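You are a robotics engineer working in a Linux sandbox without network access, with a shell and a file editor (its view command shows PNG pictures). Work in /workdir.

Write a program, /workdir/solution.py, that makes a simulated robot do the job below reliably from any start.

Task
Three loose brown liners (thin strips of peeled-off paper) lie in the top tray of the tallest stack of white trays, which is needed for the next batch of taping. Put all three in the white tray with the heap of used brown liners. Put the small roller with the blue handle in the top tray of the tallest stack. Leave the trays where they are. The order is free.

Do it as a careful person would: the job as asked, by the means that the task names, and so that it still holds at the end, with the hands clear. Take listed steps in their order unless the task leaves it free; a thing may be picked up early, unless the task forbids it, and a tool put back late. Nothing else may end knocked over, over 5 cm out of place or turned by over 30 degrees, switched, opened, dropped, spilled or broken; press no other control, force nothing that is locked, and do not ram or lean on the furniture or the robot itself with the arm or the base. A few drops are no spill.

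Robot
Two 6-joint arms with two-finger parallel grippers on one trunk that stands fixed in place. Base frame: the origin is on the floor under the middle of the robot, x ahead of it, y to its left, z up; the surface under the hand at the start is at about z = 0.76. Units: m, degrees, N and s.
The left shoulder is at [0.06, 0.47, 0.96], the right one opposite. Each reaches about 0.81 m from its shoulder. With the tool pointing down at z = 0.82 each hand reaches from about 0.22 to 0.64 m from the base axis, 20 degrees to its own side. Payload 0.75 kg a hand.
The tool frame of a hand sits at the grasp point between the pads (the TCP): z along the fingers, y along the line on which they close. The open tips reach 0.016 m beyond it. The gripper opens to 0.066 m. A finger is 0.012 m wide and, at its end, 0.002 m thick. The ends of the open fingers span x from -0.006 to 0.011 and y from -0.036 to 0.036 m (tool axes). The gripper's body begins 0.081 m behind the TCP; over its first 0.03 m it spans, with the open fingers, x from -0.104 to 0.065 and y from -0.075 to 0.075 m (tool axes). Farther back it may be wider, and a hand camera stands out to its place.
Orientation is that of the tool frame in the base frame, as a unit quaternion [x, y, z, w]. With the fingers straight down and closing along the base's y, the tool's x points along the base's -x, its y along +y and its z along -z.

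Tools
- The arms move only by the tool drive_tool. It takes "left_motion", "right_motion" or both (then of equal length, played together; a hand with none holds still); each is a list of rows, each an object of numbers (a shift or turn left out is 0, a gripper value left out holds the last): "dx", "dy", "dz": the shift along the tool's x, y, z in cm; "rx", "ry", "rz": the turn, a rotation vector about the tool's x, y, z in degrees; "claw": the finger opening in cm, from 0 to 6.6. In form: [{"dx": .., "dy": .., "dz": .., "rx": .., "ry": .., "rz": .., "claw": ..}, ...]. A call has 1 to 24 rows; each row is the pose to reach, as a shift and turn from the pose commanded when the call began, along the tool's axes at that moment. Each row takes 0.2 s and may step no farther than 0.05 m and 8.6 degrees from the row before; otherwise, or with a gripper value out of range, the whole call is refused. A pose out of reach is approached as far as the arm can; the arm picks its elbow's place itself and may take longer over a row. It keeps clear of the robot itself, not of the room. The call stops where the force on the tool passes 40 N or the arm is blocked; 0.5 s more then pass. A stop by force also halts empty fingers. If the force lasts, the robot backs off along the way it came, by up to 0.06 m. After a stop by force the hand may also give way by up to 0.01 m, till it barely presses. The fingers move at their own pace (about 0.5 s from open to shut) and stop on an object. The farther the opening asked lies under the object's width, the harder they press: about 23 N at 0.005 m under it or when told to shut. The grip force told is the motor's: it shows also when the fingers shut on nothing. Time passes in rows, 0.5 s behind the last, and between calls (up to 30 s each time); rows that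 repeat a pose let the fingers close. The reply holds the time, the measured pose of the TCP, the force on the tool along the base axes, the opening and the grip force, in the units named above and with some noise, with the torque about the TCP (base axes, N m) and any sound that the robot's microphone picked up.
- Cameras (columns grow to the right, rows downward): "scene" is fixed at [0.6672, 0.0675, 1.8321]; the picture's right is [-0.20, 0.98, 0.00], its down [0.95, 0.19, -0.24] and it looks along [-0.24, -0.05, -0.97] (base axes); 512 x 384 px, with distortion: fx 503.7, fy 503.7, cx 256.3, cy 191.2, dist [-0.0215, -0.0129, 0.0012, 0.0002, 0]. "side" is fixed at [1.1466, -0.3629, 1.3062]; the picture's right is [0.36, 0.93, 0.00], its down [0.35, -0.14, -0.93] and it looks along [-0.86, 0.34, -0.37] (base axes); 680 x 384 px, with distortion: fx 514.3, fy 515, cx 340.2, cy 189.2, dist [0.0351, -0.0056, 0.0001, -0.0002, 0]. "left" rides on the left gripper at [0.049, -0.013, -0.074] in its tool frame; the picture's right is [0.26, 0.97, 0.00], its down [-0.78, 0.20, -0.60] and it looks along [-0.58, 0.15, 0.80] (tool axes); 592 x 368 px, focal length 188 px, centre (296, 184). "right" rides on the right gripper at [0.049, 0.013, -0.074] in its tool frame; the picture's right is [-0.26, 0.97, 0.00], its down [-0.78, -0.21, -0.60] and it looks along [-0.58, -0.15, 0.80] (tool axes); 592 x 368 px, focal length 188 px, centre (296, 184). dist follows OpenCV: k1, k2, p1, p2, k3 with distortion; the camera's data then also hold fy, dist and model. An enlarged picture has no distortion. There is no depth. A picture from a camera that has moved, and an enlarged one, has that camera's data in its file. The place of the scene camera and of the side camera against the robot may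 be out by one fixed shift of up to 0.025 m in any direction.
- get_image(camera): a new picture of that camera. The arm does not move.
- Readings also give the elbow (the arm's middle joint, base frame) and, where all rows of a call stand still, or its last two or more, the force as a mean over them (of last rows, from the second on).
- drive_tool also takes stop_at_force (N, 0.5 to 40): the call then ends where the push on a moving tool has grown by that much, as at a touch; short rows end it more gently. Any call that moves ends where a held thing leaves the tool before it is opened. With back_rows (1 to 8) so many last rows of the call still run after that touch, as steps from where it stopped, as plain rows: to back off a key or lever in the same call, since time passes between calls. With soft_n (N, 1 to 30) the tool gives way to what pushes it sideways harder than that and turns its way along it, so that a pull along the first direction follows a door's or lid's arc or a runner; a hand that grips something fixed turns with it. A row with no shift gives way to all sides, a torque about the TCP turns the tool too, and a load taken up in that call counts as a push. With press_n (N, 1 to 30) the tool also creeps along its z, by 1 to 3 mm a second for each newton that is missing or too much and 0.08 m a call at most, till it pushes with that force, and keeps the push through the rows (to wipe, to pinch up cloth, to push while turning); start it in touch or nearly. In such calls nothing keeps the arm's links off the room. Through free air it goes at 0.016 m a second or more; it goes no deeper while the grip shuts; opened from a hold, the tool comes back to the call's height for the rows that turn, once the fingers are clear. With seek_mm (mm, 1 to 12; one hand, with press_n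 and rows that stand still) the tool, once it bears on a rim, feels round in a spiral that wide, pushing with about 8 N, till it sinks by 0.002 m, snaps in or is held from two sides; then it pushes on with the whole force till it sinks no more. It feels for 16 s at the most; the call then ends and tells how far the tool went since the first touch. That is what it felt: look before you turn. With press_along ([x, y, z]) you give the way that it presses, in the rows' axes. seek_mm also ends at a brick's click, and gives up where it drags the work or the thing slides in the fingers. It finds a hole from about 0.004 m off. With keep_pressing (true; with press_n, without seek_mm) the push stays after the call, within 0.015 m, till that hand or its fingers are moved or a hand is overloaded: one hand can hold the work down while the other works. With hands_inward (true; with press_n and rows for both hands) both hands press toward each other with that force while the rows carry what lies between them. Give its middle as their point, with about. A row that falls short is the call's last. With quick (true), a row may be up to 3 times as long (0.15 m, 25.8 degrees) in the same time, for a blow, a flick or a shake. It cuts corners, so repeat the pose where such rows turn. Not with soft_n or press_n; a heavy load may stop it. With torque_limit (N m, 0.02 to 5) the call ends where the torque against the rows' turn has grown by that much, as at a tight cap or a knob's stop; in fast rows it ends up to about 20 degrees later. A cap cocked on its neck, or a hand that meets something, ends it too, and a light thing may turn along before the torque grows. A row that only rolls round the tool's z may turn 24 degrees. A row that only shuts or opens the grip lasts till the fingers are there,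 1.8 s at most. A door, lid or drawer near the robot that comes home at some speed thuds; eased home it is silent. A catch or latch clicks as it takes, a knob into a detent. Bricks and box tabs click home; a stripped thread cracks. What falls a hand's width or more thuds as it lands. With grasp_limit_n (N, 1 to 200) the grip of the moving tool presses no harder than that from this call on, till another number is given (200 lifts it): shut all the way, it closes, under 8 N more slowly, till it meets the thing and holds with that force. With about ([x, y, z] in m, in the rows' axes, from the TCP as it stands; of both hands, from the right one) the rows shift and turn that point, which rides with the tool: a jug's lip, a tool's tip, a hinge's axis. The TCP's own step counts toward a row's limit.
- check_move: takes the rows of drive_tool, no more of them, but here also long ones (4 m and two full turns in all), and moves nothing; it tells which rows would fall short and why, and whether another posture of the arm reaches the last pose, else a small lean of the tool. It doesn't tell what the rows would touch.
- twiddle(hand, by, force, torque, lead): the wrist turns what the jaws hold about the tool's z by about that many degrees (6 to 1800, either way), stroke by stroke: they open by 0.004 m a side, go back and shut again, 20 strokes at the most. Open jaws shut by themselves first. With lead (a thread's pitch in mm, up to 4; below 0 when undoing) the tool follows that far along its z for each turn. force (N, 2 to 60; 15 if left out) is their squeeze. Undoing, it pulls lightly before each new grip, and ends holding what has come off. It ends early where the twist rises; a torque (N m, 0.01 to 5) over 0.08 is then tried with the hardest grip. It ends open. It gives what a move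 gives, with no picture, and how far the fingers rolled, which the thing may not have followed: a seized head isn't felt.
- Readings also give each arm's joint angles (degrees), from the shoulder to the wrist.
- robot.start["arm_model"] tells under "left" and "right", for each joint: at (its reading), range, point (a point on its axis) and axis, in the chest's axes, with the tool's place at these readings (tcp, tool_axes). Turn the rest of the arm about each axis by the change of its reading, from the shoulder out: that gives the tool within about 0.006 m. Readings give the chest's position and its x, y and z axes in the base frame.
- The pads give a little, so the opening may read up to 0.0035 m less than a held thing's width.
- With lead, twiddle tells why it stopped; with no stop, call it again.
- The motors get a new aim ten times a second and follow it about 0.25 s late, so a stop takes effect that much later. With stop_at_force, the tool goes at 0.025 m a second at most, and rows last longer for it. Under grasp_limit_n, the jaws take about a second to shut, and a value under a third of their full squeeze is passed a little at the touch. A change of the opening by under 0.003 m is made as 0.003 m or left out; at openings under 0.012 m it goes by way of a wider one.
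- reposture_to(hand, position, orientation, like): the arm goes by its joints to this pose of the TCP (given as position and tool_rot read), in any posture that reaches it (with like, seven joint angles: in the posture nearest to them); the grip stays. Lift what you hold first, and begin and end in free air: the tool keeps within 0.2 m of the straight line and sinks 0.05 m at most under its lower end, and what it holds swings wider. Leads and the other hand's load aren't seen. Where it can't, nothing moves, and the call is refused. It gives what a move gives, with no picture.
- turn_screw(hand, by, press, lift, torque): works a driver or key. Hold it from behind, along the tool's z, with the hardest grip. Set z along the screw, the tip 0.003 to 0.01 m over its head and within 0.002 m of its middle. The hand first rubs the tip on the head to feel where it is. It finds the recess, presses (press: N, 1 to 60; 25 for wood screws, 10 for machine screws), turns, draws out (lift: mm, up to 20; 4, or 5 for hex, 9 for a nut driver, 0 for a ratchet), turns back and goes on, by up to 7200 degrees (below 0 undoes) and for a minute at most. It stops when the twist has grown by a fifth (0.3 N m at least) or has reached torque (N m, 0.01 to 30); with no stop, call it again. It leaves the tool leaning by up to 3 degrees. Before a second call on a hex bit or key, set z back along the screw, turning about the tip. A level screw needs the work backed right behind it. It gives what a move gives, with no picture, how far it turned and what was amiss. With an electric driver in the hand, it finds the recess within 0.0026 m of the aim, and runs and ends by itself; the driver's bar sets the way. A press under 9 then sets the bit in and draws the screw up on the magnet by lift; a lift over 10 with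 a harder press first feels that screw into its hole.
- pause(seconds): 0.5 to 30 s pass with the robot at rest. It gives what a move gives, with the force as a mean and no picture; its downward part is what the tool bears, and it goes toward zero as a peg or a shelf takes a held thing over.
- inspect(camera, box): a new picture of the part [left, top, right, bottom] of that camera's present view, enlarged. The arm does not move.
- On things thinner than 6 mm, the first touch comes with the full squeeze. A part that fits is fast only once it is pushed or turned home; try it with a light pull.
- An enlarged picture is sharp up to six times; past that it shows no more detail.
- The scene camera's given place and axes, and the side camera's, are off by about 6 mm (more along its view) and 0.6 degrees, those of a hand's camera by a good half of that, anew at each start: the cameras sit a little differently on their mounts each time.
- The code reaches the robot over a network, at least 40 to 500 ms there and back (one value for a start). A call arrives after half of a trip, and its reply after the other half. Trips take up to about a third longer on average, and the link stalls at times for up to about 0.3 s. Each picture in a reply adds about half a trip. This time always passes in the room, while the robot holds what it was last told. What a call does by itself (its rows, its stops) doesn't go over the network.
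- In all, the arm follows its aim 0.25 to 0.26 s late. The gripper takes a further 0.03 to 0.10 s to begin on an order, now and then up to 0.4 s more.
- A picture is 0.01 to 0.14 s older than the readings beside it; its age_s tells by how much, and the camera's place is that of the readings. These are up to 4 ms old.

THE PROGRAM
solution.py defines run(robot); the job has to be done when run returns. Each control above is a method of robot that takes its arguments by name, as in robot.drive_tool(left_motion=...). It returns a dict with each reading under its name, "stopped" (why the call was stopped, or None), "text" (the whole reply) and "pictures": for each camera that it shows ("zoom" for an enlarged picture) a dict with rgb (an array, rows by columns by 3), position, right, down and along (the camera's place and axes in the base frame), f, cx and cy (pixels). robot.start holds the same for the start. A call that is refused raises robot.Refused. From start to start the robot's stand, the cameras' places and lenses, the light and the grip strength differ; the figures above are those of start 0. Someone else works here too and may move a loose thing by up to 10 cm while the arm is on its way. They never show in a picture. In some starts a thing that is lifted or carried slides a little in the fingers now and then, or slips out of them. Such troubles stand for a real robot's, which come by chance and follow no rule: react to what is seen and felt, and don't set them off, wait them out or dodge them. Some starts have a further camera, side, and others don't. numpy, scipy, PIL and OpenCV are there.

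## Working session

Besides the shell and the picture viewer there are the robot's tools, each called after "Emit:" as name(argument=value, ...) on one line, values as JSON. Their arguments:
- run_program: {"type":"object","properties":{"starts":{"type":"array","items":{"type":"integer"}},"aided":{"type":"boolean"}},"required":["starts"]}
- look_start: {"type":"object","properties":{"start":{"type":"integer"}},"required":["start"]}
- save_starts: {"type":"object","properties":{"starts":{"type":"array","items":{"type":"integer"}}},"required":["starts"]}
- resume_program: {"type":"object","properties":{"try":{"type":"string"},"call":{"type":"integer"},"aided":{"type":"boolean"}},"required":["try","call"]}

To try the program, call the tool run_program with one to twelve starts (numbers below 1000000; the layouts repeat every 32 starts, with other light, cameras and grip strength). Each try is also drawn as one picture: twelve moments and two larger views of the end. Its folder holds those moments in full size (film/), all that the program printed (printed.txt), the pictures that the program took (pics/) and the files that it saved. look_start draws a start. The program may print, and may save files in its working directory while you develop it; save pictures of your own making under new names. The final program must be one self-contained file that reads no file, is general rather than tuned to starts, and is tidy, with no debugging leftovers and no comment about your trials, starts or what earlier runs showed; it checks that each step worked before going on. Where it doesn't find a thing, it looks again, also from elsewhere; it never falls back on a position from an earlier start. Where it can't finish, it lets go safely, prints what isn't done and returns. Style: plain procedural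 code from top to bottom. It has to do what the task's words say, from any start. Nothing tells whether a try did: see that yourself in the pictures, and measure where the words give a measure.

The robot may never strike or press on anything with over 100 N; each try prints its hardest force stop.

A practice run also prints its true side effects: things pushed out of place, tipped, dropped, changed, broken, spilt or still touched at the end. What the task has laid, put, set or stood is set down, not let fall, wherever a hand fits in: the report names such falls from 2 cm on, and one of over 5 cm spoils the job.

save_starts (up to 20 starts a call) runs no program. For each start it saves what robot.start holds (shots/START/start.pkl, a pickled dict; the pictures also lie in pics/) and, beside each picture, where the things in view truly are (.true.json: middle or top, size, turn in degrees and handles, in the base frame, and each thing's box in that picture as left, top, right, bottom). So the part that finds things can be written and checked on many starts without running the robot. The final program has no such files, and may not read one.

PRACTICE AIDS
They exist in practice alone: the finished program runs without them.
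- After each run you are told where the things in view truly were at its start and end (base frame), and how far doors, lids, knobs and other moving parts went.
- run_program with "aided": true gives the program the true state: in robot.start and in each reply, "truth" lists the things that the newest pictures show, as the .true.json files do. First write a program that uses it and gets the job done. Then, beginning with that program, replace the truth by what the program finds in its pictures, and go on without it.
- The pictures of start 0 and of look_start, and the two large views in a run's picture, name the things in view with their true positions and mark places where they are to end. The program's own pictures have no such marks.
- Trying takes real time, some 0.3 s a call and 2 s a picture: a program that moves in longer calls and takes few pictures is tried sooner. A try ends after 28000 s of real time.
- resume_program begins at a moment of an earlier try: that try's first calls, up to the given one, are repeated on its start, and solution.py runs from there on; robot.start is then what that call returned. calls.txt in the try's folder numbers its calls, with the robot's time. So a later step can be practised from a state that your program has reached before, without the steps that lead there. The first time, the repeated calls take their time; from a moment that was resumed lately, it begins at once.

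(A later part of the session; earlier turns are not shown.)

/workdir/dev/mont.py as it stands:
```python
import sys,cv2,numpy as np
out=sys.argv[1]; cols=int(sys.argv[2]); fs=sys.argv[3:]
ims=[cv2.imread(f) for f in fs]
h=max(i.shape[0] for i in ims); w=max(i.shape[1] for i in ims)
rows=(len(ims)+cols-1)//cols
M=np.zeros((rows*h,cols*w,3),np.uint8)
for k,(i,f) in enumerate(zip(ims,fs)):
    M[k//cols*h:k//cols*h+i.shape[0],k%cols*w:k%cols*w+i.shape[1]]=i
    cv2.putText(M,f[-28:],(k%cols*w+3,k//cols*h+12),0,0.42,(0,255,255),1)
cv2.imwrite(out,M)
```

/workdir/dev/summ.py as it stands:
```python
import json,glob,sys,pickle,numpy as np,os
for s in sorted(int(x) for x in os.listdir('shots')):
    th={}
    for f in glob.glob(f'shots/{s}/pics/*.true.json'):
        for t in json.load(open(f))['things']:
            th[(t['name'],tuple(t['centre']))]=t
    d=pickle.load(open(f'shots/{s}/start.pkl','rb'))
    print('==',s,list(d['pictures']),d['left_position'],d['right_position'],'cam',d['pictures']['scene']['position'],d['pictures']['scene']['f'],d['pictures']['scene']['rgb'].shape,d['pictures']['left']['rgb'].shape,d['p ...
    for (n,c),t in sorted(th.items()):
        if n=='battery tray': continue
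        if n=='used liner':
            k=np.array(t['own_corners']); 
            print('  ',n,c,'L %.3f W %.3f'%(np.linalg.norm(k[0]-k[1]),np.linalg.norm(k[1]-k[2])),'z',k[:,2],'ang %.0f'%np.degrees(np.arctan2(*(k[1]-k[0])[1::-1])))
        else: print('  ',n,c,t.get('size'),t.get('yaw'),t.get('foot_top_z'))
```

View /workdir/view/a.png

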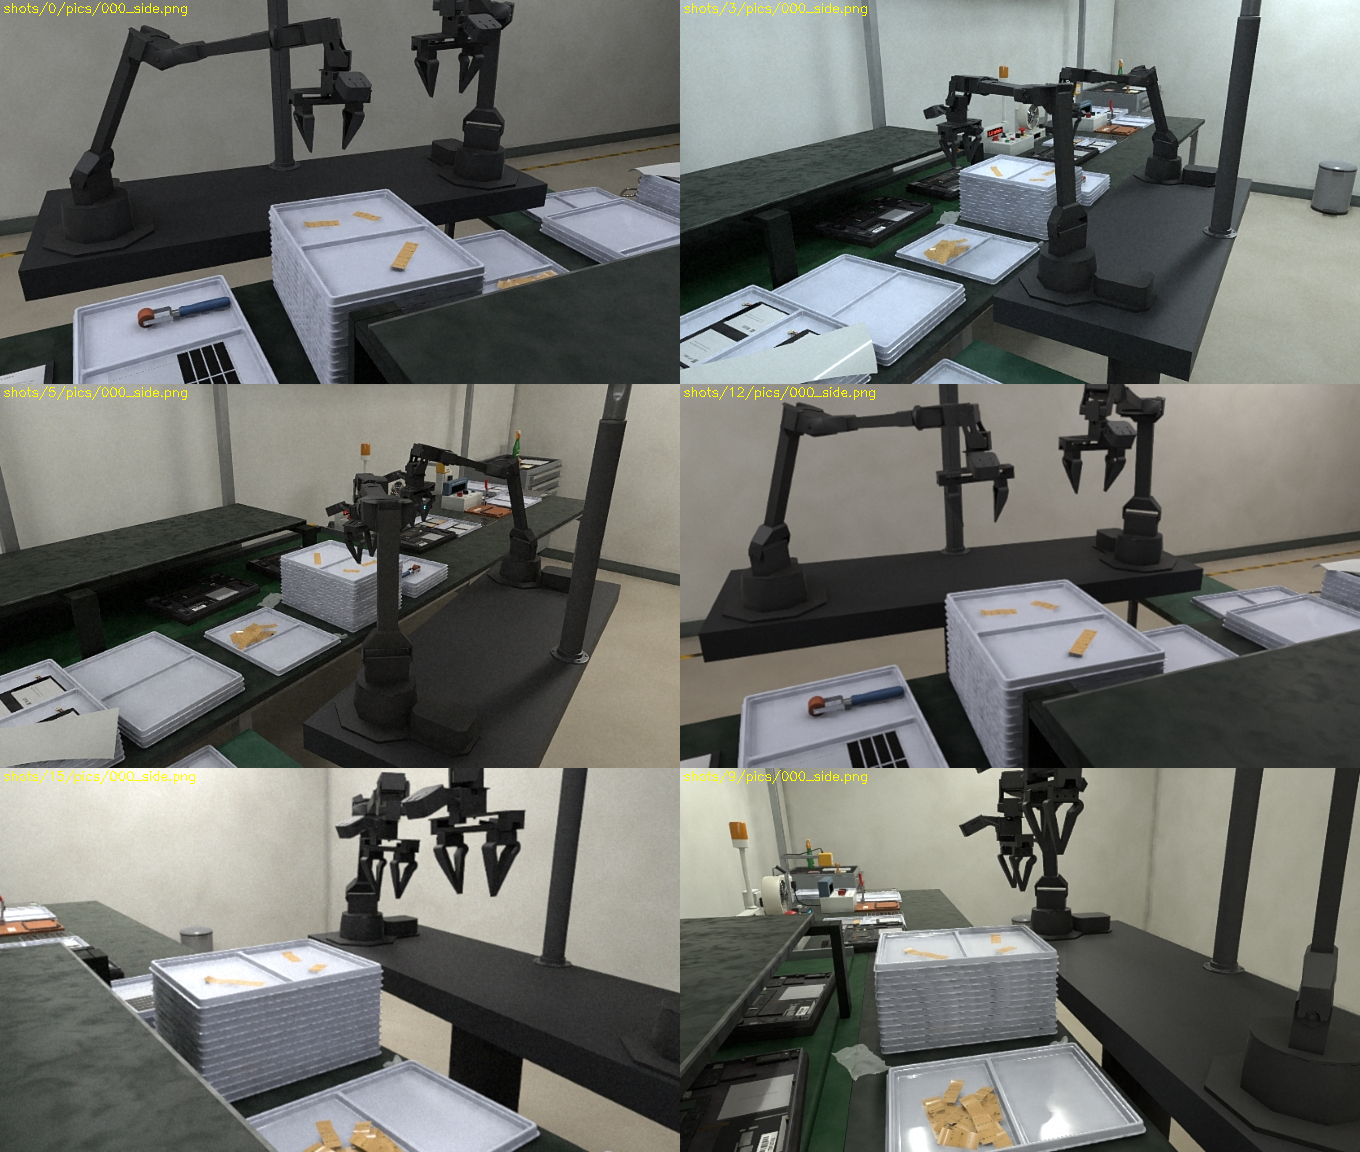

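View /workdir/view/right.png

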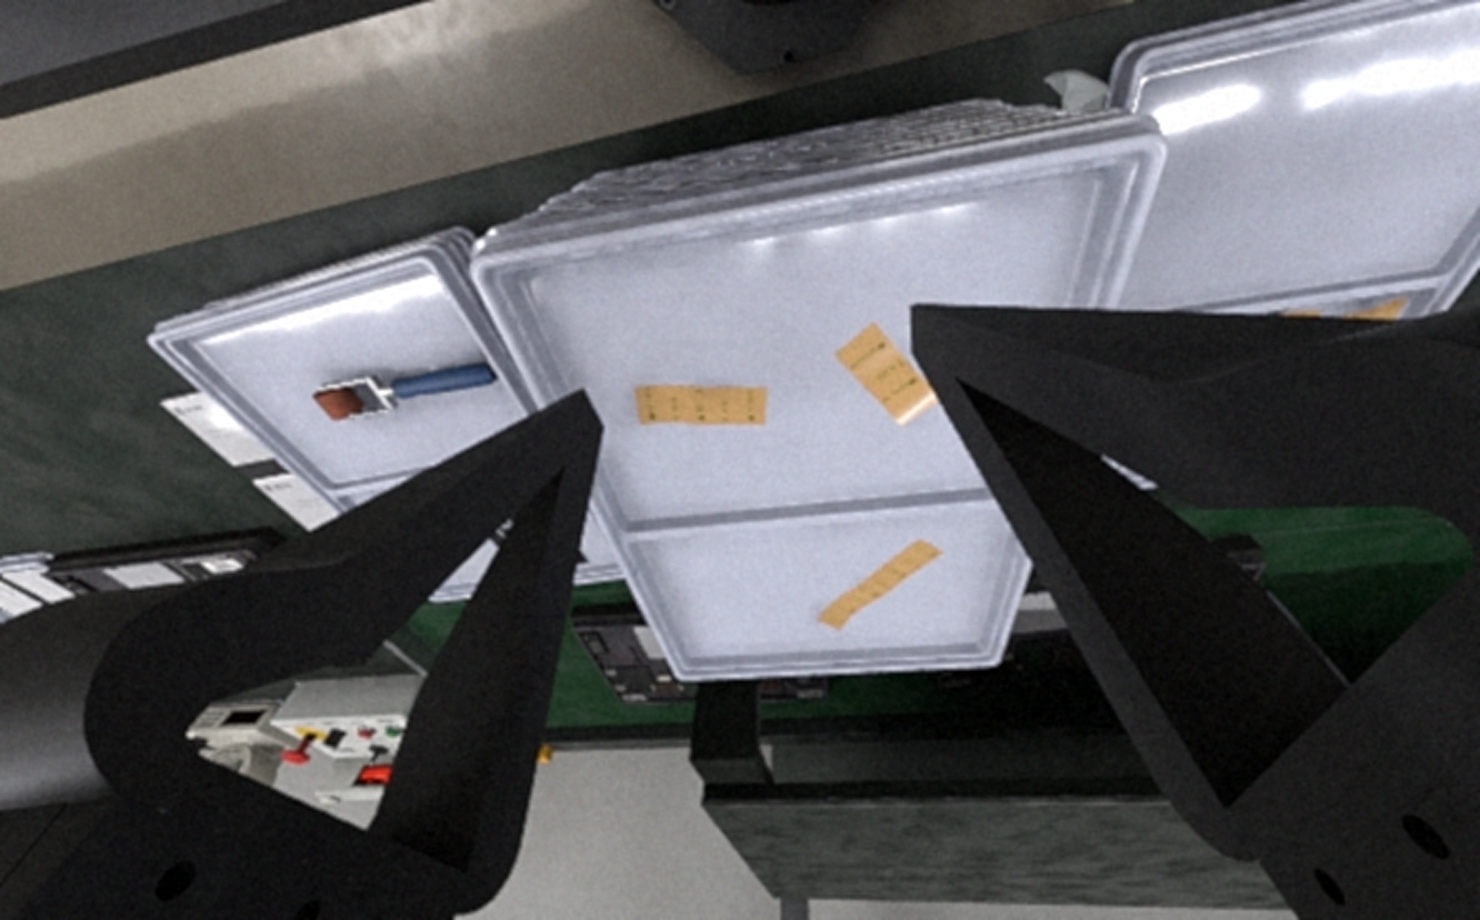

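Emit:
save_starts(starts=[16,17,18,19,32,33,34,35,100,101,102,103,1000,1001,1002,1003])

```text
shots/16: start.pkl, pics/000_scene.true.json, pics/000_right.true.json, pics/000_left.true.json, pics/000_side.true.json
shots/17: start.pkl, pics/000_scene.true.json, pics/000_right.true.json, pics/000_left.true.json, pics/000_side.true.json
shots/18: start.pkl, pics/000_scene.true.json, pics/000_right.true.json, pics/000_left.true.json, pics/000_side.true.json
shots/19: start.pkl, pics/000_scene.true.json, pics/000_right.true.json, pics/000_left.true.json, pics/000_side.true.json
shots/32: start.pkl, pics/000_scene.true.json, pics/000_right.true.json, pics/000_left.true.json, pics/000_side.true.json
shots/33: start.pkl, pics/000_scene.true.json, pics/000_right.true.json, pics/000_left.true.json, pics/000_side.true.json
shots/34: start.pkl, pics/000_scene.true.json, pics/000_right.true.json, pics/000_left.true.json, pics/000_side.true.json
shots/35: start.pkl, pics/000_scene.true.json, pics/000_right.true.json, pics/000_left.true.json, pics/000_side.true.json
shots/100: start.pkl, pics/000_scene.true.json, pics/000_right.true.json, pics/000_left.true.json, pics/000_side.true.json
shots/101: start.pkl, pics/000_scene.true.json, pics/000_right.true.json, pics/000_left.true.json, pics/000_side.true.json
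shots/102: start.pkl, pics/000_scene.true.json, pics/000_right.true.json, pics/000_left.true.json, pics/000_side.true.json
shots/103: start.pkl, pics/000_scene.true.json, pics/000_right.true.json, pics/000_left.true.json, pics/000_side.true.json
shots/1000: start.pkl, pics/000_scene.true.json, pics/000_right.true.json, pics/000_left.true.json, pics/000_side.true.json
shots/1001: start.pkl, pics/000_scene.true.json, pics/000_right.true.json, pics/000_left.true.json, pics/000_side.true.json
shots/1002: start.pkl, pics/000_scene.true.json, pics/000_right.true.json, pics/000_left.true.json, pics/000_side.true.json
shots/1003: start.pkl, pics/000_scene.true.json, pics/000_right.true.json, pics/000_left.true.json, pics/000_side.true.json
```

```bash
cd /workdir; python3 dev/summ.py | grep -A8 -E "^== (16|17|18|19|32|33|100|1000|1003) " | grep -E "==|work|roller|0.92" | cut -c1-200; python3 - <<'E'
import pickle,os,numpy as np
for s in sorted(int(x) for x in os.listdir('shots')):
    d=pickle.load(open(f'shots/{s}/start.pkl','rb'))
    print(s,list(d['pictures']),d['chest position'],d['arm_model']['left']['point'][1], d['pictures']['scene']['dist'])
E
```

```text
== 16 ['scene', 'right', 'left', 'side'] [0.3551, 0.3084, 1.106] [0.2861, -0.047, 1.048] cam [0.8728 0.0382 2.1454] 503.7 (384, 512, 3) (368, 592, 3) 187.9
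   tape roller (0.408, -0.303, 0.811) [0.14, 0.029, 0.018] -89.0 [0.802, 0.82]
   used liner (0.391, 0.032, 0.92) L 0.053 W 0.022 z [0.922 0.92  0.92  0.922] ang -144
   used liner (0.393, -0.058, 0.921) L 0.063 W 0.022 z [0.92  0.924 0.924 0.92 ] ang -101
   used liner (0.55, 0.026, 0.921) L 0.099 W 0.023 z [0.919 0.926 0.926 0.919] ang -44
   work tray (0.474, -0.009, 0.925) [0.255, 0.34, 0.017] -91.0 [0.916, 0.935]
== 17 ['scene', 'right', 'left', 'side'] [0.2903, 0.2034, 1.1192] [0.2888, -0.0285, 1.0474] cam [ 0.3439 -0.3005  1.8159] 380.1 (384, 512, 3) (368, 592, 3) 187.9
   tape roller (0.349, -0.318, 0.811) [0.14, 0.029, 0.018] -89.0 [0.802, 0.82]
   used liner (0.336, -0.073, 0.921) L 0.063 W 0.022 z [0.92  0.924 0.924 0.92 ] ang -102
   used liner (0.336, 0.017, 0.92) L 0.052 W 0.022 z [0.922 0.92  0.92  0.922] ang -145
   used liner (0.495, 0.009, 0.921) L 0.099 W 0.022 z [0.919 0.926 0.926 0.919] ang -44
   work tray (0.418, -0.025, 0.925) [0.255, 0.34, 0.017] -91.0 [0.916, 0.935]
== 18 ['scene', 'right', 'left', 'side'] [0.3616, 0.2676, 1.0879] [0.2849, -0.057, 1.0476] cam [0.8349 0.1315 2.1461] 503.7 (384, 512, 3) (368, 592, 3) 187.9
   tape roller (0.345, -0.302, 0.811) [0.14, 0.029, 0.018] -95.0 [0.802, 0.82]
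   used liner (0.356, -0.057, 0.921) L 0.064 W 0.022 z [0.92  0.924 0.924 0.92 ] ang -107
   used liner (0.364, 0.033, 0.92) L 0.053 W 0.022 z [0.922 0.92  0.92  0.922] ang -151
   used liner (0.521, 0.01, 0.921) L 0.100 W 0.023 z [0.919 0.926 0.926 0.919] ang -50
   work tray (0.441, -0.017, 0.925) [0.255, 0.34, 0.017] -97.0 [0.916, 0.935]
== 19 ['scene', 'right', 'left', 'side'] [0.3552, 0.2214, 1.0492] [0.2842, -0.0579, 1.0474] cam [ 0.5869 -0.3039  1.7995] 408.2 (384, 512, 3) (368, 592, 3) 187.9
   tape roller (0.392, -0.314, 0.811) [0.14, 0.029, 0.018] -91.0 [0.802, 0.82]
   used liner (0.388, -0.068, 0.921) L 0.063 W 0.022 z [0.92  0.924 0.924 0.92 ] ang -103
   used liner (0.39, 0.022, 0.92) L 0.053 W 0.021 z [0.922 0.92  0.92  0.922] ang -147
   used liner (0.548, 0.009, 0.921) L 0.099 W 0.022 z [0.919 0.926 0.926 0.919] ang -46
   work tray (0.471, -0.023, 0.925) [0.255, 0.34, 0.017] -93.0 [0.916, 0.935]
== 32 ['scene', 'right', 'left', 'side'] [0.3521, 0.226, 1.0484] [0.3399, -0.0996, 1.0472] cam [0.6364 0.0994 1.8382] 503.7 (384, 512, 3) (368, 592, 3) 187.9
   tape roller (0.377, -0.332, 0.811) [0.14, 0.029, 0.018] -88.0 [0.802, 0.82]
   used liner (0.358, 0.003, 0.92) L 0.053 W 0.022 z [0.922 0.92  0.92  0.922] ang -144
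   used liner (0.36, -0.087, 0.921) L 0.064 W 0.021 z [0.92  0.924 0.924 0.92 ] ang -100
   used liner (0.517, -0.002, 0.921) L 0.099 W 0.022 z [0.919 0.926 0.926 0.919] ang -43
   work tray (0.441, -0.038, 0.925) [0.255, 0.34, 0.017] -90.0 [0.916, 0.935]
== 33 ['scene', 'right', 'left', 'side'] [0.3201, 0.2703, 1.1119] [0.2832, -0.0615, 1.0482] cam [0.7397 0.0432 1.822 ] 503.7 (384, 512, 3) (368, 592, 3) 187.9
   tape roller (0.387, -0.313, 0.811) [0.14, 0.029, 0.018] -92.0 [0.802, 0.82]
   used liner (0.388, -0.067, 0.921) L 0.063 W 0.022 z [0.92  0.924 0.924 0.92 ] ang -105
   used liner (0.392, 0.022, 0.92) L 0.053 W 0.022 z [0.922 0.92  0.92  0.922] ang -149
   used liner (0.551, 0.006, 0.921) L 0.099 W 0.022 z [0.919 0.926 0.926 0.919] ang -47
   work tray (0.472, -0.024, 0.925) [0.255, 0.34, 0.017] -94.0 [0.916, 0.935]
== 34 ['scene', 'right', 'left', 'side'] [0.2987, 0.1915, 1.1227] [0.2841, -0.0565, 1.047] cam [0.5673 0.2096 1.8328] 491.6 (384, 512, 3) (368, 592, 3) 187.9
== 100 ['scene', 'right', 'left', 'side'] [0.3009, 0.1884, 1.0933] [0.2794, -0.0775, 1.0475] cam [0.6945 0.0556 1.85  ] 503.7 (384, 512, 3) (368, 592, 3) 187.9
   tape roller (0.424, -0.314, 0.811) [0.14, 0.029, 0.018] -95.0 [0.802, 0.82]
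   used liner (0.434, -0.069, 0.921) L 0.064 W 0.022 z [0.92  0.924 0.924 0.92 ] ang -106
   used liner (0.441, 0.021, 0.92) L 0.053 W 0.022 z [0.922 0.92  0.92  0.922] ang -151
   used liner (0.599, -0.002, 0.921) L 0.099 W 0.022 z [0.919 0.926 0.926 0.919] ang -50
   work tray (0.519, -0.028, 0.925) [0.255, 0.34, 0.017] -96.0 [0.916, 0.935]
== 101 ['scene', 'right', 'left', 'side'] [0.3025, 0.1858, 1.1266] [0.2819, -0.0703, 1.0473] cam [ 0.6094 -0.1424  1.8566] 445.8 (384, 512, 3) (368, 592, 3) 187.9
== 1000 ['scene', 'right', 'left', 'side'] [0.2755, 0.2231, 1.1583] [0.2869, -0.0397, 1.0472] cam [ 0.5863 -0.143   1.8496] 435.5 (384, 512, 3) (368, 592, 3) 187.9
   tape roller (0.373, -0.324, 0.811) [0.14, 0.029, 0.018] -95.0 [0.802, 0.82]
   used liner (0.384, -0.079, 0.921) L 0.064 W 0.022 z [0.92  0.924 0.924 0.92 ] ang -106
   used liner (0.392, 0.011, 0.92) L 0.053 W 0.022 z [0.922 0.92  0.92  0.922] ang -151
   used liner (0.549, -0.012, 0.921) L 0.099 W 0.022 z [0.919 0.926 0.926 0.919] ang -50
   work tray (0.469, -0.039, 0.925) [0.255, 0.34, 0.017] -97.0 [0.916, 0.935]
== 1001 ['scene', 'right', 'left', 'side'] [0.3777, 0.276, 1.0485] [0.2864, -0.0442, 1.0467] cam [ 0.6872 -0.0369  1.8123] 503.7 (384, 512, 3) (368, 592, 3) 187.9
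== 1003 ['scene', 'right', 'left', 'side'] [0.3126, 0.2784, 1.1136] [0.2865, -0.0435, 1.0798] cam [ 0.5221 -0.2464  2.1929] 503.7 (384, 512, 3) (368, 592, 3) 187.9
   tape roller (0.43, -0.319, 0.811) [0.14, 0.029, 0.018] -84.0 [0.802, 0.82]
   used liner (0.386, 0.013, 0.92) L 0.052 W 0.022 z [0.922 0.92  0.92  0.922] ang -140
   used liner (0.395, -0.076, 0.921) L 0.063 W 0.022 z [0.92  0.924 0.924 0.92 ] ang -95
   used liner (0.545, 0.02, 0.921) L 0.099 W 0.022 z [0.919 0.926 0.926 0.919] ang -39
   work tray (0.472, -0.021, 0.925) [0.255, 0.34, 0.017] -86.0 [0.916, 0.935]
0 ['scene', 'right', 'left', 'side'] [-0.0001, -0.0, 0.9601] [0.06, 0.47, 0.0] [-0.0215 -0.0129  0.0012  0.0002  0.    ]
1 ['scene', 'right', 'left', 'side'] [-0.0, -0.0001, 0.96] [0.06, 0.47, 0.0] [-0.0215 -0.0129  0.0012  0.0002  0.    ]
2 ['scene', 'right', 'left', 'side'] [0.0, 0.0, 0.96] [0.06, 0.47, 0.0] [-0.0215 -0.0129  0.0012  0.0002  0.    ]
3 ['scene', 'right', 'left', 'side'] [-0.0, 0.0, 0.96] [0.06, 0.47, 0.0] [-0.0215 -0.0129  0.0012  0.0002  0.    ]
4 ['scene', 'right', 'left', 'side'] [-0.0, -0.0002, 0.9601] [0.06, 0.47, 0.0] [-0.0215 -0.0129  0.0012  0.0002  0.    ]
5 ['scene', 'right', 'left', 'side'] [0.0001, -0.0002, 0.9599] [0.06, 0.47, 0.0] [-0.0215 -0.0129  0.0012  0.0002  0.    ]
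6 ['scene', 'right', 'left', 'side'] [0.0, 0.0, 0.9601] [0.06, 0.47, 0.0] [-0.0215 -0.0129  0.0012  0.0002  0.    ]
7 ['scene', 'right', 'left', 'side'] [-0.0001, -0.0002, 0.9602] [0.06, 0.47, 0.0] [-0.0215 -0.0129  0.0012  0.0002  0.    ]
8 ['scene', 'right', 'left', 'side'] [0.0001, 0.0002, 0.9601] [0.06, 0.47, 0.0] [-0.0215 -0.0129  0.0012  0.0002  0.    ]
9 ['scene', 'right', 'left', 'side'] [-0.0, -0.0002, 0.9599] [0.06, 0.47, 0.0] [-0.0215 -0.0129  0.0012  0.0002  0.    ]
10 ['scene', 'right', 'left', 'side'] [-0.0002, 0.0, 0.96] [0.06, 0.47, 0.0] [-0.0215 -0.0129  0.0012  0.0002  0.    ]
11 ['scene', 'right', 'left', 'side'] [-0.0, 0.0002, 0.9598] [0.06, 0.47, 0.0] [-0.0215 -0.0129  0.0012  0.0002  0.    ]
12 ['scene', 'right', 'left', 'side'] [-0.0001, 0.0, 0.9599] [0.06, 0.47, 0.0] [-0.0215 -0.0129  0.0012  0.0002  0.    ]
13 ['scene', 'right', 'left', 'side'] [0.0, 0.0001, 0.9599] [0.06, 0.47, 0.0] [-0.0215 -0.0129  0.0012  0.0002  0.    ]
14 ['scene', 'right', 'left', 'side'] [0.0001, -0.0, 0.9601] [0.06, 0.47, 0.0] [-0.0215 -0.0129  0.0012  0.0002  0.    ]
15 ['scene', 'right', 'left', 'side'] [-0.0003, 0.0001, 0.9601] [0.06, 0.47, 0.0] [-0.0215 -0.0129  0.0012  0.0002  0.    ]
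16 ['scene', 'right', 'left', 'side'] [-0.0001, -0.0002, 0.9601] [0.06, 0.47, 0.0] [-0.0215 -0.0129  0.0012  0.0002  0.    ]
17 ['scene', 'right', 'left', 'side'] [0.0002, -0.0001, 0.9601] [0.06, 0.47, 0.0] [-0.0215 -0.0129  0.0012  0.0002  0.    ]
18 ['scene', 'right', 'left', 'side'] [0.0001, 0.0, 0.96] [0.06, 0.47, 0.0] [-0.0215 -0.0129  0.0012  0.0002  0.    ]
19 ['scene', 'right', 'left', 'side'] [-0.0001, 0.0, 0.96] [0.06, 0.47, 0.0] [-0.0215 -0.0129  0.0012  0.0002  0.    ]
32 ['scene', 'right', 'left', 'side'] [0.0001, -0.0, 0.96] [0.06, 0.47, 0.0] [-0.0215 -0.0129  0.0012  0.0002  0.    ]
33 ['scene', 'right', 'left', 'side'] [0.0001, -0.0003, 0.9599] [0.06, 0.47, 0.0] [-0.0215 -0.0129  0.0012  0.0002  0.    ]
34 ['scene', 'right', 'left', 'side'] [0.0001, 0.0001, 0.9599] [0.06, 0.47, 0.0] [-0.0215 -0.0129  0.0012  0.0002  0.    ]
35 ['scene', 'right', 'left', 'side'] [-0.0, 0.0002, 0.9599] [0.06, 0.47, 0.0] [-0.0215 -0.0129  0.0012  0.0002  0.    ]
100 ['scene', 'right', 'left', 'side'] [0.0, -0.0, 0.96] [0.06, 0.47, 0.0] [-0.0215 -0.0129  0.0012  0.0002  0.    ]
101 ['scene', 'right', 'left', 'side'] [0.0, 0.0001, 0.96] [0.06, 0.47, 0.0] [-0.0215 -0.0129  0.0012  0.0002  0.    ]
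102 ['scene', 'right', 'left', 'side'] [-0.0, -0.0, 0.9599] [0.06, 0.47, 0.0] [-0.0215 -0.0129  0.0012  0.0002  0.    ]
103 ['scene', 'right', 'left', 'side'] [-0.0, -0.0, 0.9598] [0.06, 0.47, 0.0] [-0.0215 -0.0129  0.0012  0.0002  0.    ]
1000 ['scene', 'right', 'left', 'side'] [-0.0, -0.0002, 0.9601] [0.06, 0.47, 0.0] [-0.0215 -0.0129  0.0012  0.0002  0.    ]
1001 ['scene', 'right', 'left', 'side'] [-0.0, -0.0001, 0.9601] [0.06, 0.47, 0.0] [-0.0215 -0.0129  0.0012  0.0002  0.    ]
1002 ['scene', 'right', 'left', 'side'] [0.0001, -0.0, 0.9601] [0.06, 0.47, 0.0] [-0.0215 -0.0129  0.0012  0.0002  0.    ]
1003 ['scene', 'right', 'left', 'side'] [0.0001, -0.0, 0.9599] [0.06, 0.47, 0.0] [-0.0215 -0.0129  0.0012  0.0002  0.    ]
```

```bash
cd /workdir; cat > dev/lib0.py <<'E'
import pickle
import numpy as np
from scipy.spatial.transform import Rotation as Rot

LOG=[]
S={}
def call(robot,name,**kw):
    r=getattr(robot,name)(**kw)
    LOG.append((name,kw,r))
    if 'left_position' in r: S['r']=r
    if 'truth' in r and r['truth']: S['truth']=r['truth']
    return r
def dump():
    pickle.dump(LOG,open('log.pkl','wb'))
def pose(hand):
    r=S['r']
    return np.array(r[hand+'_position']),Rot.from_quat(r[hand+'_tool_rot']).as_matrix()
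def show(hand,tag=''):
    r=S['r']; p,R=pose(hand)
    print(len(LOG)-1,tag,'t',r['t'],'p',p,'z',np.round(R[:,2],3),'y',np.round(R[:,1],3),'F',r[hand+'_contact_force'],'T',r[hand+'_torque'],'gap',r[hand+'_finger_gap'],r[hand+'_grasp_force'],'stop',r['stopped'])
def frame(head,tilt):
    a,t=np.radians(head),np.radians(tilt)
    d=np.array([np.cos(a),np.sin(a),0]); 
    z=d*np.sin(t)-np.array([0,0,1])*np.cos(t); y=np.array([-d[1],d[0],0])
    return np.column_stack([np.cross(y,z),y,z])
def go(robot,hand,p,R=None,claw=None,step=0.03,turn=6,hold=0,**kw):
    p0,R0=pose(hand)
    d=R0.T@(np.array(p)-p0); w=np.zeros(3) if R is None else Rot.from_matrix(R0.T@R).as_rotvec(degrees=True)
    n=int(min(24-hold,max(1,np.ceil(np.linalg.norm(d)/step),np.ceil(np.linalg.norm(w)/turn))))
    rows=[]
    for k in list(range(1,n+1))+[n]*hold:
        f=k/n
        row=dict(zip(('dx','dy','dz','rx','ry','rz'),map(float,np.r_[d*100*f,w*f])))
        if claw is not None: row['claw']=claw
        rows.append(row)
    return call(robot,'drive_tool',**{hand+'_motion':rows},**kw)
E
cat > dev/e1.py <<'E'
def run(robot):
    S['r']=robot.start; LOG.append(('start',{},robot.start))
    tr=robot.start['truth']
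    print(type(tr))
    if isinstance(tr,dict): tr=tr['things']
    L=[t for t in tr if t['name']=='used liner' and t['centre'][2]>0.9]
    L.sort(key=lambda t:-t['centre'][0]); t=L[0]
    k=np.array(t['own_corners']); a=(k[0]+k[3])/2; b=(k[1]+k[2])/2
    head=np.degrees(np.arctan2(*(b-a)[1::-1]))
    g=a+(b-a)*0.5
    h='left'
    r=call(robot,'inspect',camera='side',box=[350,225,463,289]); print(r['text'])
    call(robot,'inspect',camera='side',box=[290,190,403,254])
    p,R=pose('right'); r=go(robot,'right',[0.3,-0.25,1.08],frame(20,0)); print(r['text'],list(r['pictures']),list(r)); show('right')
    R=frame(head,30)
    tip=g+[0,0,0.08]
    go(robot,h,tip-0.016*R[:,2],R,claw=4.0); show(h); print(tip-0.016*R[:,2],R[:,2])
    go(robot,h,tip-0.016*R[:,2],R); show(h)
    r=call(robot,'get_image',camera=h); print(r['text'],list(r))
    tip=g+[0,0,0.03]
    go(robot,h,tip-0.016*R[:,2],R); show(h)
    go(robot,h,tip-0.016*R[:,2],R); show(h)
    call(robot,'get_image',camera=h)
    call(robot,'inspect',camera='side',box=[350,215,463,279])
    for i in range(14):
        p,_=pose(h)
        go(robot,h,p-[0,0,0.004],hold=2); show(h,'down')
    call(robot,'get_image',camera=h)
    call(robot,'inspect',camera='side',box=[350,215,463,279])
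    p,_=pose(h)
    go(robot,h,p,claw=0,hold=2); show(h,'close')
    call(robot,'get_image',camera=h)
    call(robot,'inspect',camera='side',box=[350,215,463,279])
    go(robot,h,p+[0,0,0.06]); show(h,'lift')
    call(robot,'get_image',camera=h)
    call(robot,'inspect',camera='side',box=[350,205,463,269])
    dump()
E
cat dev/lib0.py dev/e1.py > solution.py
```

```text
(no output)
```

Emit:
run_program(starts=[0], aided=true)

```text
start 0: the program ran to its end; ended at 28 s after 32 calls; force stops 0; side effects: liner is still touched; picture: runs/003_start0/film.png
truly, at the start (base frame, m): used liner middle [0.358, 0.003, 0.92], its own corners [[0.373, 0.027, 0.922], [0.33, -0.004, 0.92], [0.343, -0.022, 0.92], [0.386, 0.009, 0.922]], 100% lying open; liner tray middle [0.428, 0.284, 0.768], turned -89.0 degrees; used liner middle [0.517, -0.002, 0.921], its own corners [[0.473, 0.024, 0.919], [0.545, -0.044, 0.926], [0.56, -0.028, 0.926], [0.488, 0.04, 0.919]], 100% lying open; used liner middle [0.36, -0.087, 0.921], its own corners [[0.355, -0.053, 0.92], [0.344, -0.116, 0.924], [0.365, -0.12, 0.924], [0.377, -0.057, 0.92]], 100% lying open; tape roller middle [0.377, -0.332, 0.811], turned -88.0 degrees; work tray middle [0.441, -0.038, 0.925], turned -90.0 degrees; battery tray middle [0.44, -0.038, 0.912], turned -90.0 degrees; battery tray middle [0.441, -0.037, 0.899], turned -90.0 degrees; battery tray middle [0.441, -0.037, 0.886], turned -90.0 degrees; battery tray middle [0.442, -0.037, 0.873], turned -90.0 degrees; battery tray middle [0.441, -0.037, 0.86], turned -90.0 degrees; battery tray middle [0.441, -0.037, 0.847], turned -91.0 degrees; battery tray middle [0.441, -0.037, 0.834], turned -91.0 degrees; battery tray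 middle [0.442, -0.037, 0.821], turned -90.0 degrees; battery tray middle [0.441, -0.037, 0.808], turned -91.0 degrees; battery tray middle [0.44, -0.037, 0.795], turned -90.0 degrees
truly, at the end (base frame, m): used liner middle [0.359, 0.002, 0.92], its own corners [[0.374, 0.026, 0.922], [0.331, -0.005, 0.92], [0.344, -0.023, 0.92], [0.387, 0.008, 0.922]], 100% lying open; liner tray middle [0.428, 0.284, 0.768], turned -89.0 degrees; used liner middle [0.512, -0.003, 0.972], its own corners [[0.476, 0.028, 0.965], [0.532, -0.04, 0.99], [0.55, -0.033, 0.98], [0.49, 0.038, 0.963]], 63% lying open; used liner middle [0.36, -0.088, 0.921], its own corners [[0.355, -0.055, 0.92], [0.344, -0.117, 0.924], [0.365, -0.121, 0.924], [0.377, -0.059, 0.92]], 100% lying open; tape roller middle [0.377, -0.332, 0.811], turned -88.0 degrees; work tray middle [0.441, -0.04, 0.925], turned -91.0 degrees; battery tray middle [0.44, -0.04, 0.912], turned -91.0 degrees; battery tray middle [0.441, -0.038, 0.899], turned -91.0 degrees; battery tray middle [0.442, -0.038, 0.886], turned -91.0 degrees; battery tray middle [0.442, -0.038, 0.873], turned -91.0 degrees; battery tray middle [0.442, -0.038, 0.86], turned -91.0 degrees; battery tray middle [0.441, -0.038, 0.847], turned -91.0 degrees; battery tray middle [0.442, -0.039, 0.834], turned -91.0 degrees; battery tray middle [0.443, -0.039, 0.821], turned -91.0 degrees; battery tray middle [0.441, -0.039, 0.808], turned -91.0 degrees; battery tray middle [0.441, -0.039, 0.795], turned -91.0 degrees
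truly, parts that move: roller wheel turns from 0 (shut) to 360 (open) degrees: -0 at the start, -0 to -0 on the way, -0 at the end
0 stop None
11 down t 9.1 p [0.5111 0.0036 0.9653] z [ 0.364 -0.345 -0.865] y [0.688 0.725 0.   ] F [22.4, -23.9, 4.5] T [0.23, 0.22, 0.02] gap 0.04 0.0 stop None
12 down t 10.3 p [0.511  0.0036 0.9615] z [ 0.364 -0.345 -0.865] y [0.688 0.725 0.   ] F [22.6, -24.2, 3.8] T [0.28, 0.17, 0.01] gap 0.04 0.0 stop None
13 down t 11.5 p [0.5109 0.0038 0.9574] z [ 0.364 -0.345 -0.865] y [0.688 0.725 0.   ] F [22.9, -25.5, 3.4] T [0.31, 0.21, -0.01] gap 0.04 0.1 stop None
14 down t 12.6 p [0.5112 0.0033 0.9555] z [ 0.366 -0.348 -0.863] y [ 0.689  0.725 -0.   ] F [20.2, -22.0, 4.7] T [0.28, 0.21, 0.06] gap 0.04 0.1 stop None
15 down t 13.8 p [0.5107 0.0035 0.9495] z [ 0.364 -0.348 -0.864] y [ 0.691  0.723 -0.   ] F [21.9, -23.4, 3.1] T [0.28, 0.21, 0.01] gap 0.04 0.0 stop None
16 down t 15.0 p [0.5114 0.0034 0.9493] z [ 0.365 -0.35  -0.863] y [ 0.691  0.723 -0.001] F [19.3, -21.7, 3.5] T [0.29, 0.17, 0.01] gap 0.04 0.0 stop None
17 down t 16.2 p [0.5114 0.0034 0.9451] z [ 0.367 -0.351 -0.862] y [ 0.691  0.723 -0.   ] F [17.5, -19.1, 3.0] T [0.3, 0.23, 0.03] gap 0.04 0.1 stop None
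18 down t 17.4 p [0.5114 0.0033 0.9421] z [ 0.367 -0.351 -0.862] y [ 0.691  0.723 -0.   ] F [19.4, -19.9, 2.9] T [0.26, 0.25, 0.0] gap 0.04 0.0 stop None
19 down t 18.6 p [0.512  0.0026 0.9413] z [ 0.37  -0.354 -0.859] y [ 0.69   0.724 -0.001] F [17.1, -16.5, 3.3] T [0.22, 0.21, -0.01] gap 0.04 0.1 stop None
20 down t 19.7 p [0.5121 0.0024 0.9401] z [ 0.374 -0.357 -0.856] y [ 0.69   0.724 -0.001] F [18.6, -19.8, 5.8] T [0.28, 0.31, 0.03] gap 0.0402 1.0 stop None
21 down t 20.9 p [0.5125 0.0023 0.94  ] z [ 0.377 -0.363 -0.852] y [ 0.691  0.723 -0.002] F [18.6, -19.3, 8.3] T [0.31, 0.21, 0.07] gap 0.04 0.0 stop None
22 down t 22.1 p [0.5127 0.0023 0.94  ] z [ 0.384 -0.365 -0.848] y [0.689 0.725 0.001] F [17.4, -17.8, 8.9] T [0.33, 0.25, 0.04] gap 0.04 0.7 stop None
23 down t 23.3 p [0.513  0.0021 0.9399] z [ 0.387 -0.368 -0.846] y [0.69  0.724 0.   ] F [15.8, -15.6, 11.2] T [0.39, 0.26, 0.07] gap 0.0402 0.1 stop None
24 down t 24.5 p [0.5136 0.0018 0.9398] z [ 0.392 -0.374 -0.841] y [0.691 0.723 0.   ] F [16.1, -18.0, 12.2] T [0.33, 0.23, 0.05] gap 0.0402 0.1 stop None
27 close t 26.1 p [0.5193 0.0072 0.9399] z [ 0.399 -0.371 -0.838] y [0.685 0.728 0.004] F [18.0, -15.3, 11.9] T [0.4, 0.13, 0.0] gap 0.0016 23.3 stop None
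30 lift t 27.5 p [ 5.069e-01 -1.000e-04  9.842e-01] z [ 0.375 -0.362 -0.853] y [ 0.691  0.723 -0.003] F [-16.8, 17.7, -8.7] T [-0.21, -0.17, -0.03] gap 0.0016 23.0 stop None
```

```bash
cd /workdir; ls runs/003_start0 runs/003_start0/pics | head -70; head -c 3500 runs/003_start0/printed.txt
```

```text
runs/003_start0:
calls.txt
film
film.png
log.pkl
pics
printed.txt
solution.py

runs/003_start0/pics:
000_left.json
000_left.png
000_right.json
000_right.png
000_scene.json
000_scene.png
000_side.json
000_side.png
001_zoom.json
001_zoom.png
002_zoom.json
002_zoom.png
007_left.json
007_left.png
010_left.json
010_left.png
011_zoom.json
011_zoom.png
029_left.json
029_left.png
030_zoom.json
030_zoom.png
032_left.json
032_left.png
033_zoom.json
033_zoom.png
036_left.json
036_left.png
037_zoom.json
037_zoom.png
<class 'list'>
6.03 times; it has an f, cx and cy of its own
t: 2.2
left_position: [0.3001, 0.1887, 1.1355]
left_tool_rot: [0.0, 1.0, 0.005, -0.004]
left_contact_force: [2.2, -2.4, 3.4]
left_torque: [0.27, 0.12, -0.01]
left_finger_gap: 0.0659
left_grasp_force: 0.1
left_joint angles: [49.5, 4.7, 0.0, 69.6, 0.0, 106.5, 49.5]
left_elbow: [0.114, 0.4061, 1.254]
right_position: [0.3014, -0.247, 1.0771]
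right_tool_rot: [-0.173, 0.985, 0.001, -0.003]
right_contact_force: [9.4, 8.8, 5.2]
right_torque: [-0.03, -0.04, -0.04]
right_finger_gap: 0.0659
right_grasp_force: 0.1
right_joint angles: [42.5, -5.7, 0.0, 93.3, 0.4, 92.6, 22.6]
right_elbow: [0.0819, -0.4499, 1.264]
right joints allow a turn about the tool's z of: [150.0, -190.0]
chest position: [-0.0001, -0.0, 0.9601]
chest axes: [[1.0, 0.0, 0.0], [0.0, 1.0, 0.0], [0.0, 0.0, 1.0]] [] ['stopped', 'text', 't', 'left_position', 'left_tool_rot', 'left_contact_force', 'left_torque', 'left_finger_gap', 'left_grasp_force', 'left_joint angles', 'left_elbow', 'right_position', 'right_tool_rot', 'right_contact_force', 'right_torque', 'right_finger_gap', 'right_grasp_force', 'right_joint angles', 'right_elbow', "right joints allow a turn about the tool's z of", 'chest position', 'chest axes', 'truth', 'pictures']
3  t 2.2 p [ 0.3014 -0.247   1.0771] z [-0.006  0.001 -1.   ] y [-0.341  0.94   0.003] F [9.4, 8.8, 5.2] T [-0.03, -0.04, -0.04] gap 0.0659 0.1 stop None
4  t 5.0 p [0.5072 0.0056 1.0157] z [ 0.357 -0.333 -0.873] y [0.686 0.728 0.002] F [-22.8, 23.7, -8.7] T [0.25, 0.13, 0.03] gap 0.04 0.0 stop None
[0.51068389 0.00349299 1.01635641] [ 0.36350658 -0.34331177 -0.8660254 ]
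5  t 5.8 p [0.5122 0.0014 1.0164] z [ 0.365 -0.347 -0.864] y [ 0.686  0.728 -0.002] F [-23.9, 24.1, -10.5] T [-0.16, -0.23, 0.06] gap 0.04 0.0 stop None
taken ['stopped', 'text', 'taken', 'truth', 'pictures']
7  t 6.9 p [0.5126 0.0022 0.9439] z [ 0.345 -0.323 -0.881] y [0.687 0.726 0.003] F [24.9, -27.0, 2.8] T [0.28, 0.16, 0.02] gap 0.04 0.0 stop None
8  t 7.7 p [0.5118 0.0031 0.9673] z [ 0.364 -0.347 -0.864] y [ 0.689  0.725 -0.001] F [22.6, -23.8, 3.1] T [-0.12, -0.12, -0.01] gap 0.04 0.0 stop None
11 down t 9.1 p [0.5111 0.0036 0.9653] z [ 0.364 -0.345 -0.865] y [0.688 0.725 0.   ] F [22.4, -23.9, 4.5] T [0.23, 0.22, 0.02] gap 0.04 0.0 stop None
12 down t 10.3 p [0.511  0.0036 0.9615] z [ 0.364 -0.345 -0.865] y [0.688 0.725 0.   ] F [22.6, -24.2, 3.8] T [0.28, 0.17, 0.01] gap 0.04 0.0 stop None
13 down t 11.5 p [0.5109 0.0038 0.9574] z [ 0.364 -0.345 -0.865] y [0.688 0.725 0.   ] F [22.9, -25.5, 3.4] T [0.31, 0.21, -0.01] gap 0.04 0.1 stop None
14 down t 12.6 p [0.5112 0.0033 0.9555] z [ 0.366 -0.348 -0.863] y [ 0.689  0.725 -0.   ] F [20.2, -22.0, 4.7] T [0.28, 0.21, 0.06] gap 0.04 0.1 stop None
15 down t 13.8 p [0.5107 0.0035 0.9495] z [ 0.364 -0.348 -0.864] y [ 0.691  0.723 -0.   ] F [21.9, -23.4, 3.1] T [0.28, 0.21, 0.01] gap 0.04 0.0 stop None
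16 down t 15.0 p [0.5114 0.0034 0.9493] z [ 0.365 -0.35  -0.863] y [ 0.691  0.723 -0.001] F [19.3, -21.7, 3.5] T [0.29, 0.17, 0.01] gap 0.04 0.0 stop None
17 down t 16.2 p [0.5114 0.0034 0.9451] z [ 0.367 -0.351 -0.862] y [ 0.691  0.723 -0.   ] F [17.5, -19.1, 3.0] T [0.3, 0.23, 0.03] gap 0.04 0.1 stop None
18 down t 17.4 p [0.5114 0.0033 0.9421] z [ 0.367 -0.351 -0.862] y [ 0.691  0.723 -0.   ] F [19.4, -19.9, 2.9] T [0.26, 0.25, 0.0] gap 0.04 0.0 stop None
19 down t 18.6 p [0.512  0.0026 0.9413] z [ 0.37  -0.354 -0.859] y [ 0.69   0.724 -0.001] F [17.1, -16.5, 3.3] T [0.22, 0.2
```

```bash
cd /workdir; P=runs/003_start0/pics; python3 dev/mont.py view/a.png 2 $P/001_zoom.png $P/002_zoom.png $P/010_left.png $P/011_zoom.png $P/029_left.png $P/030_zoom.png $P/032_left.png $P/033_zoom.png $P/036_left.png $P/037_zoom.png; python3 -c "
import cv2;print(cv2.imread('view/a.png').shape)"; cat $P/001_zoom.json; head -5 runs/003_start0/calls.txt | cut -c1-200
```

```text
(1925, 1360, 3)
{"position": [1.1466, -0.3629, 1.3062], "right": [0.365, 0.931, 0.0], "down": [0.3456, -0.1355, -0.9285], "along": [-0.8645, 0.339, -0.3712], "f": 3100.9, "cx": -59.2, "cy": -215.3, "age_s": 0.052}1 0.1 s inspect
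2 0.2 s inspect
3 2.2 s drive_tool
4 5.0 s drive_tool
5 5.8 s drive_tool
```

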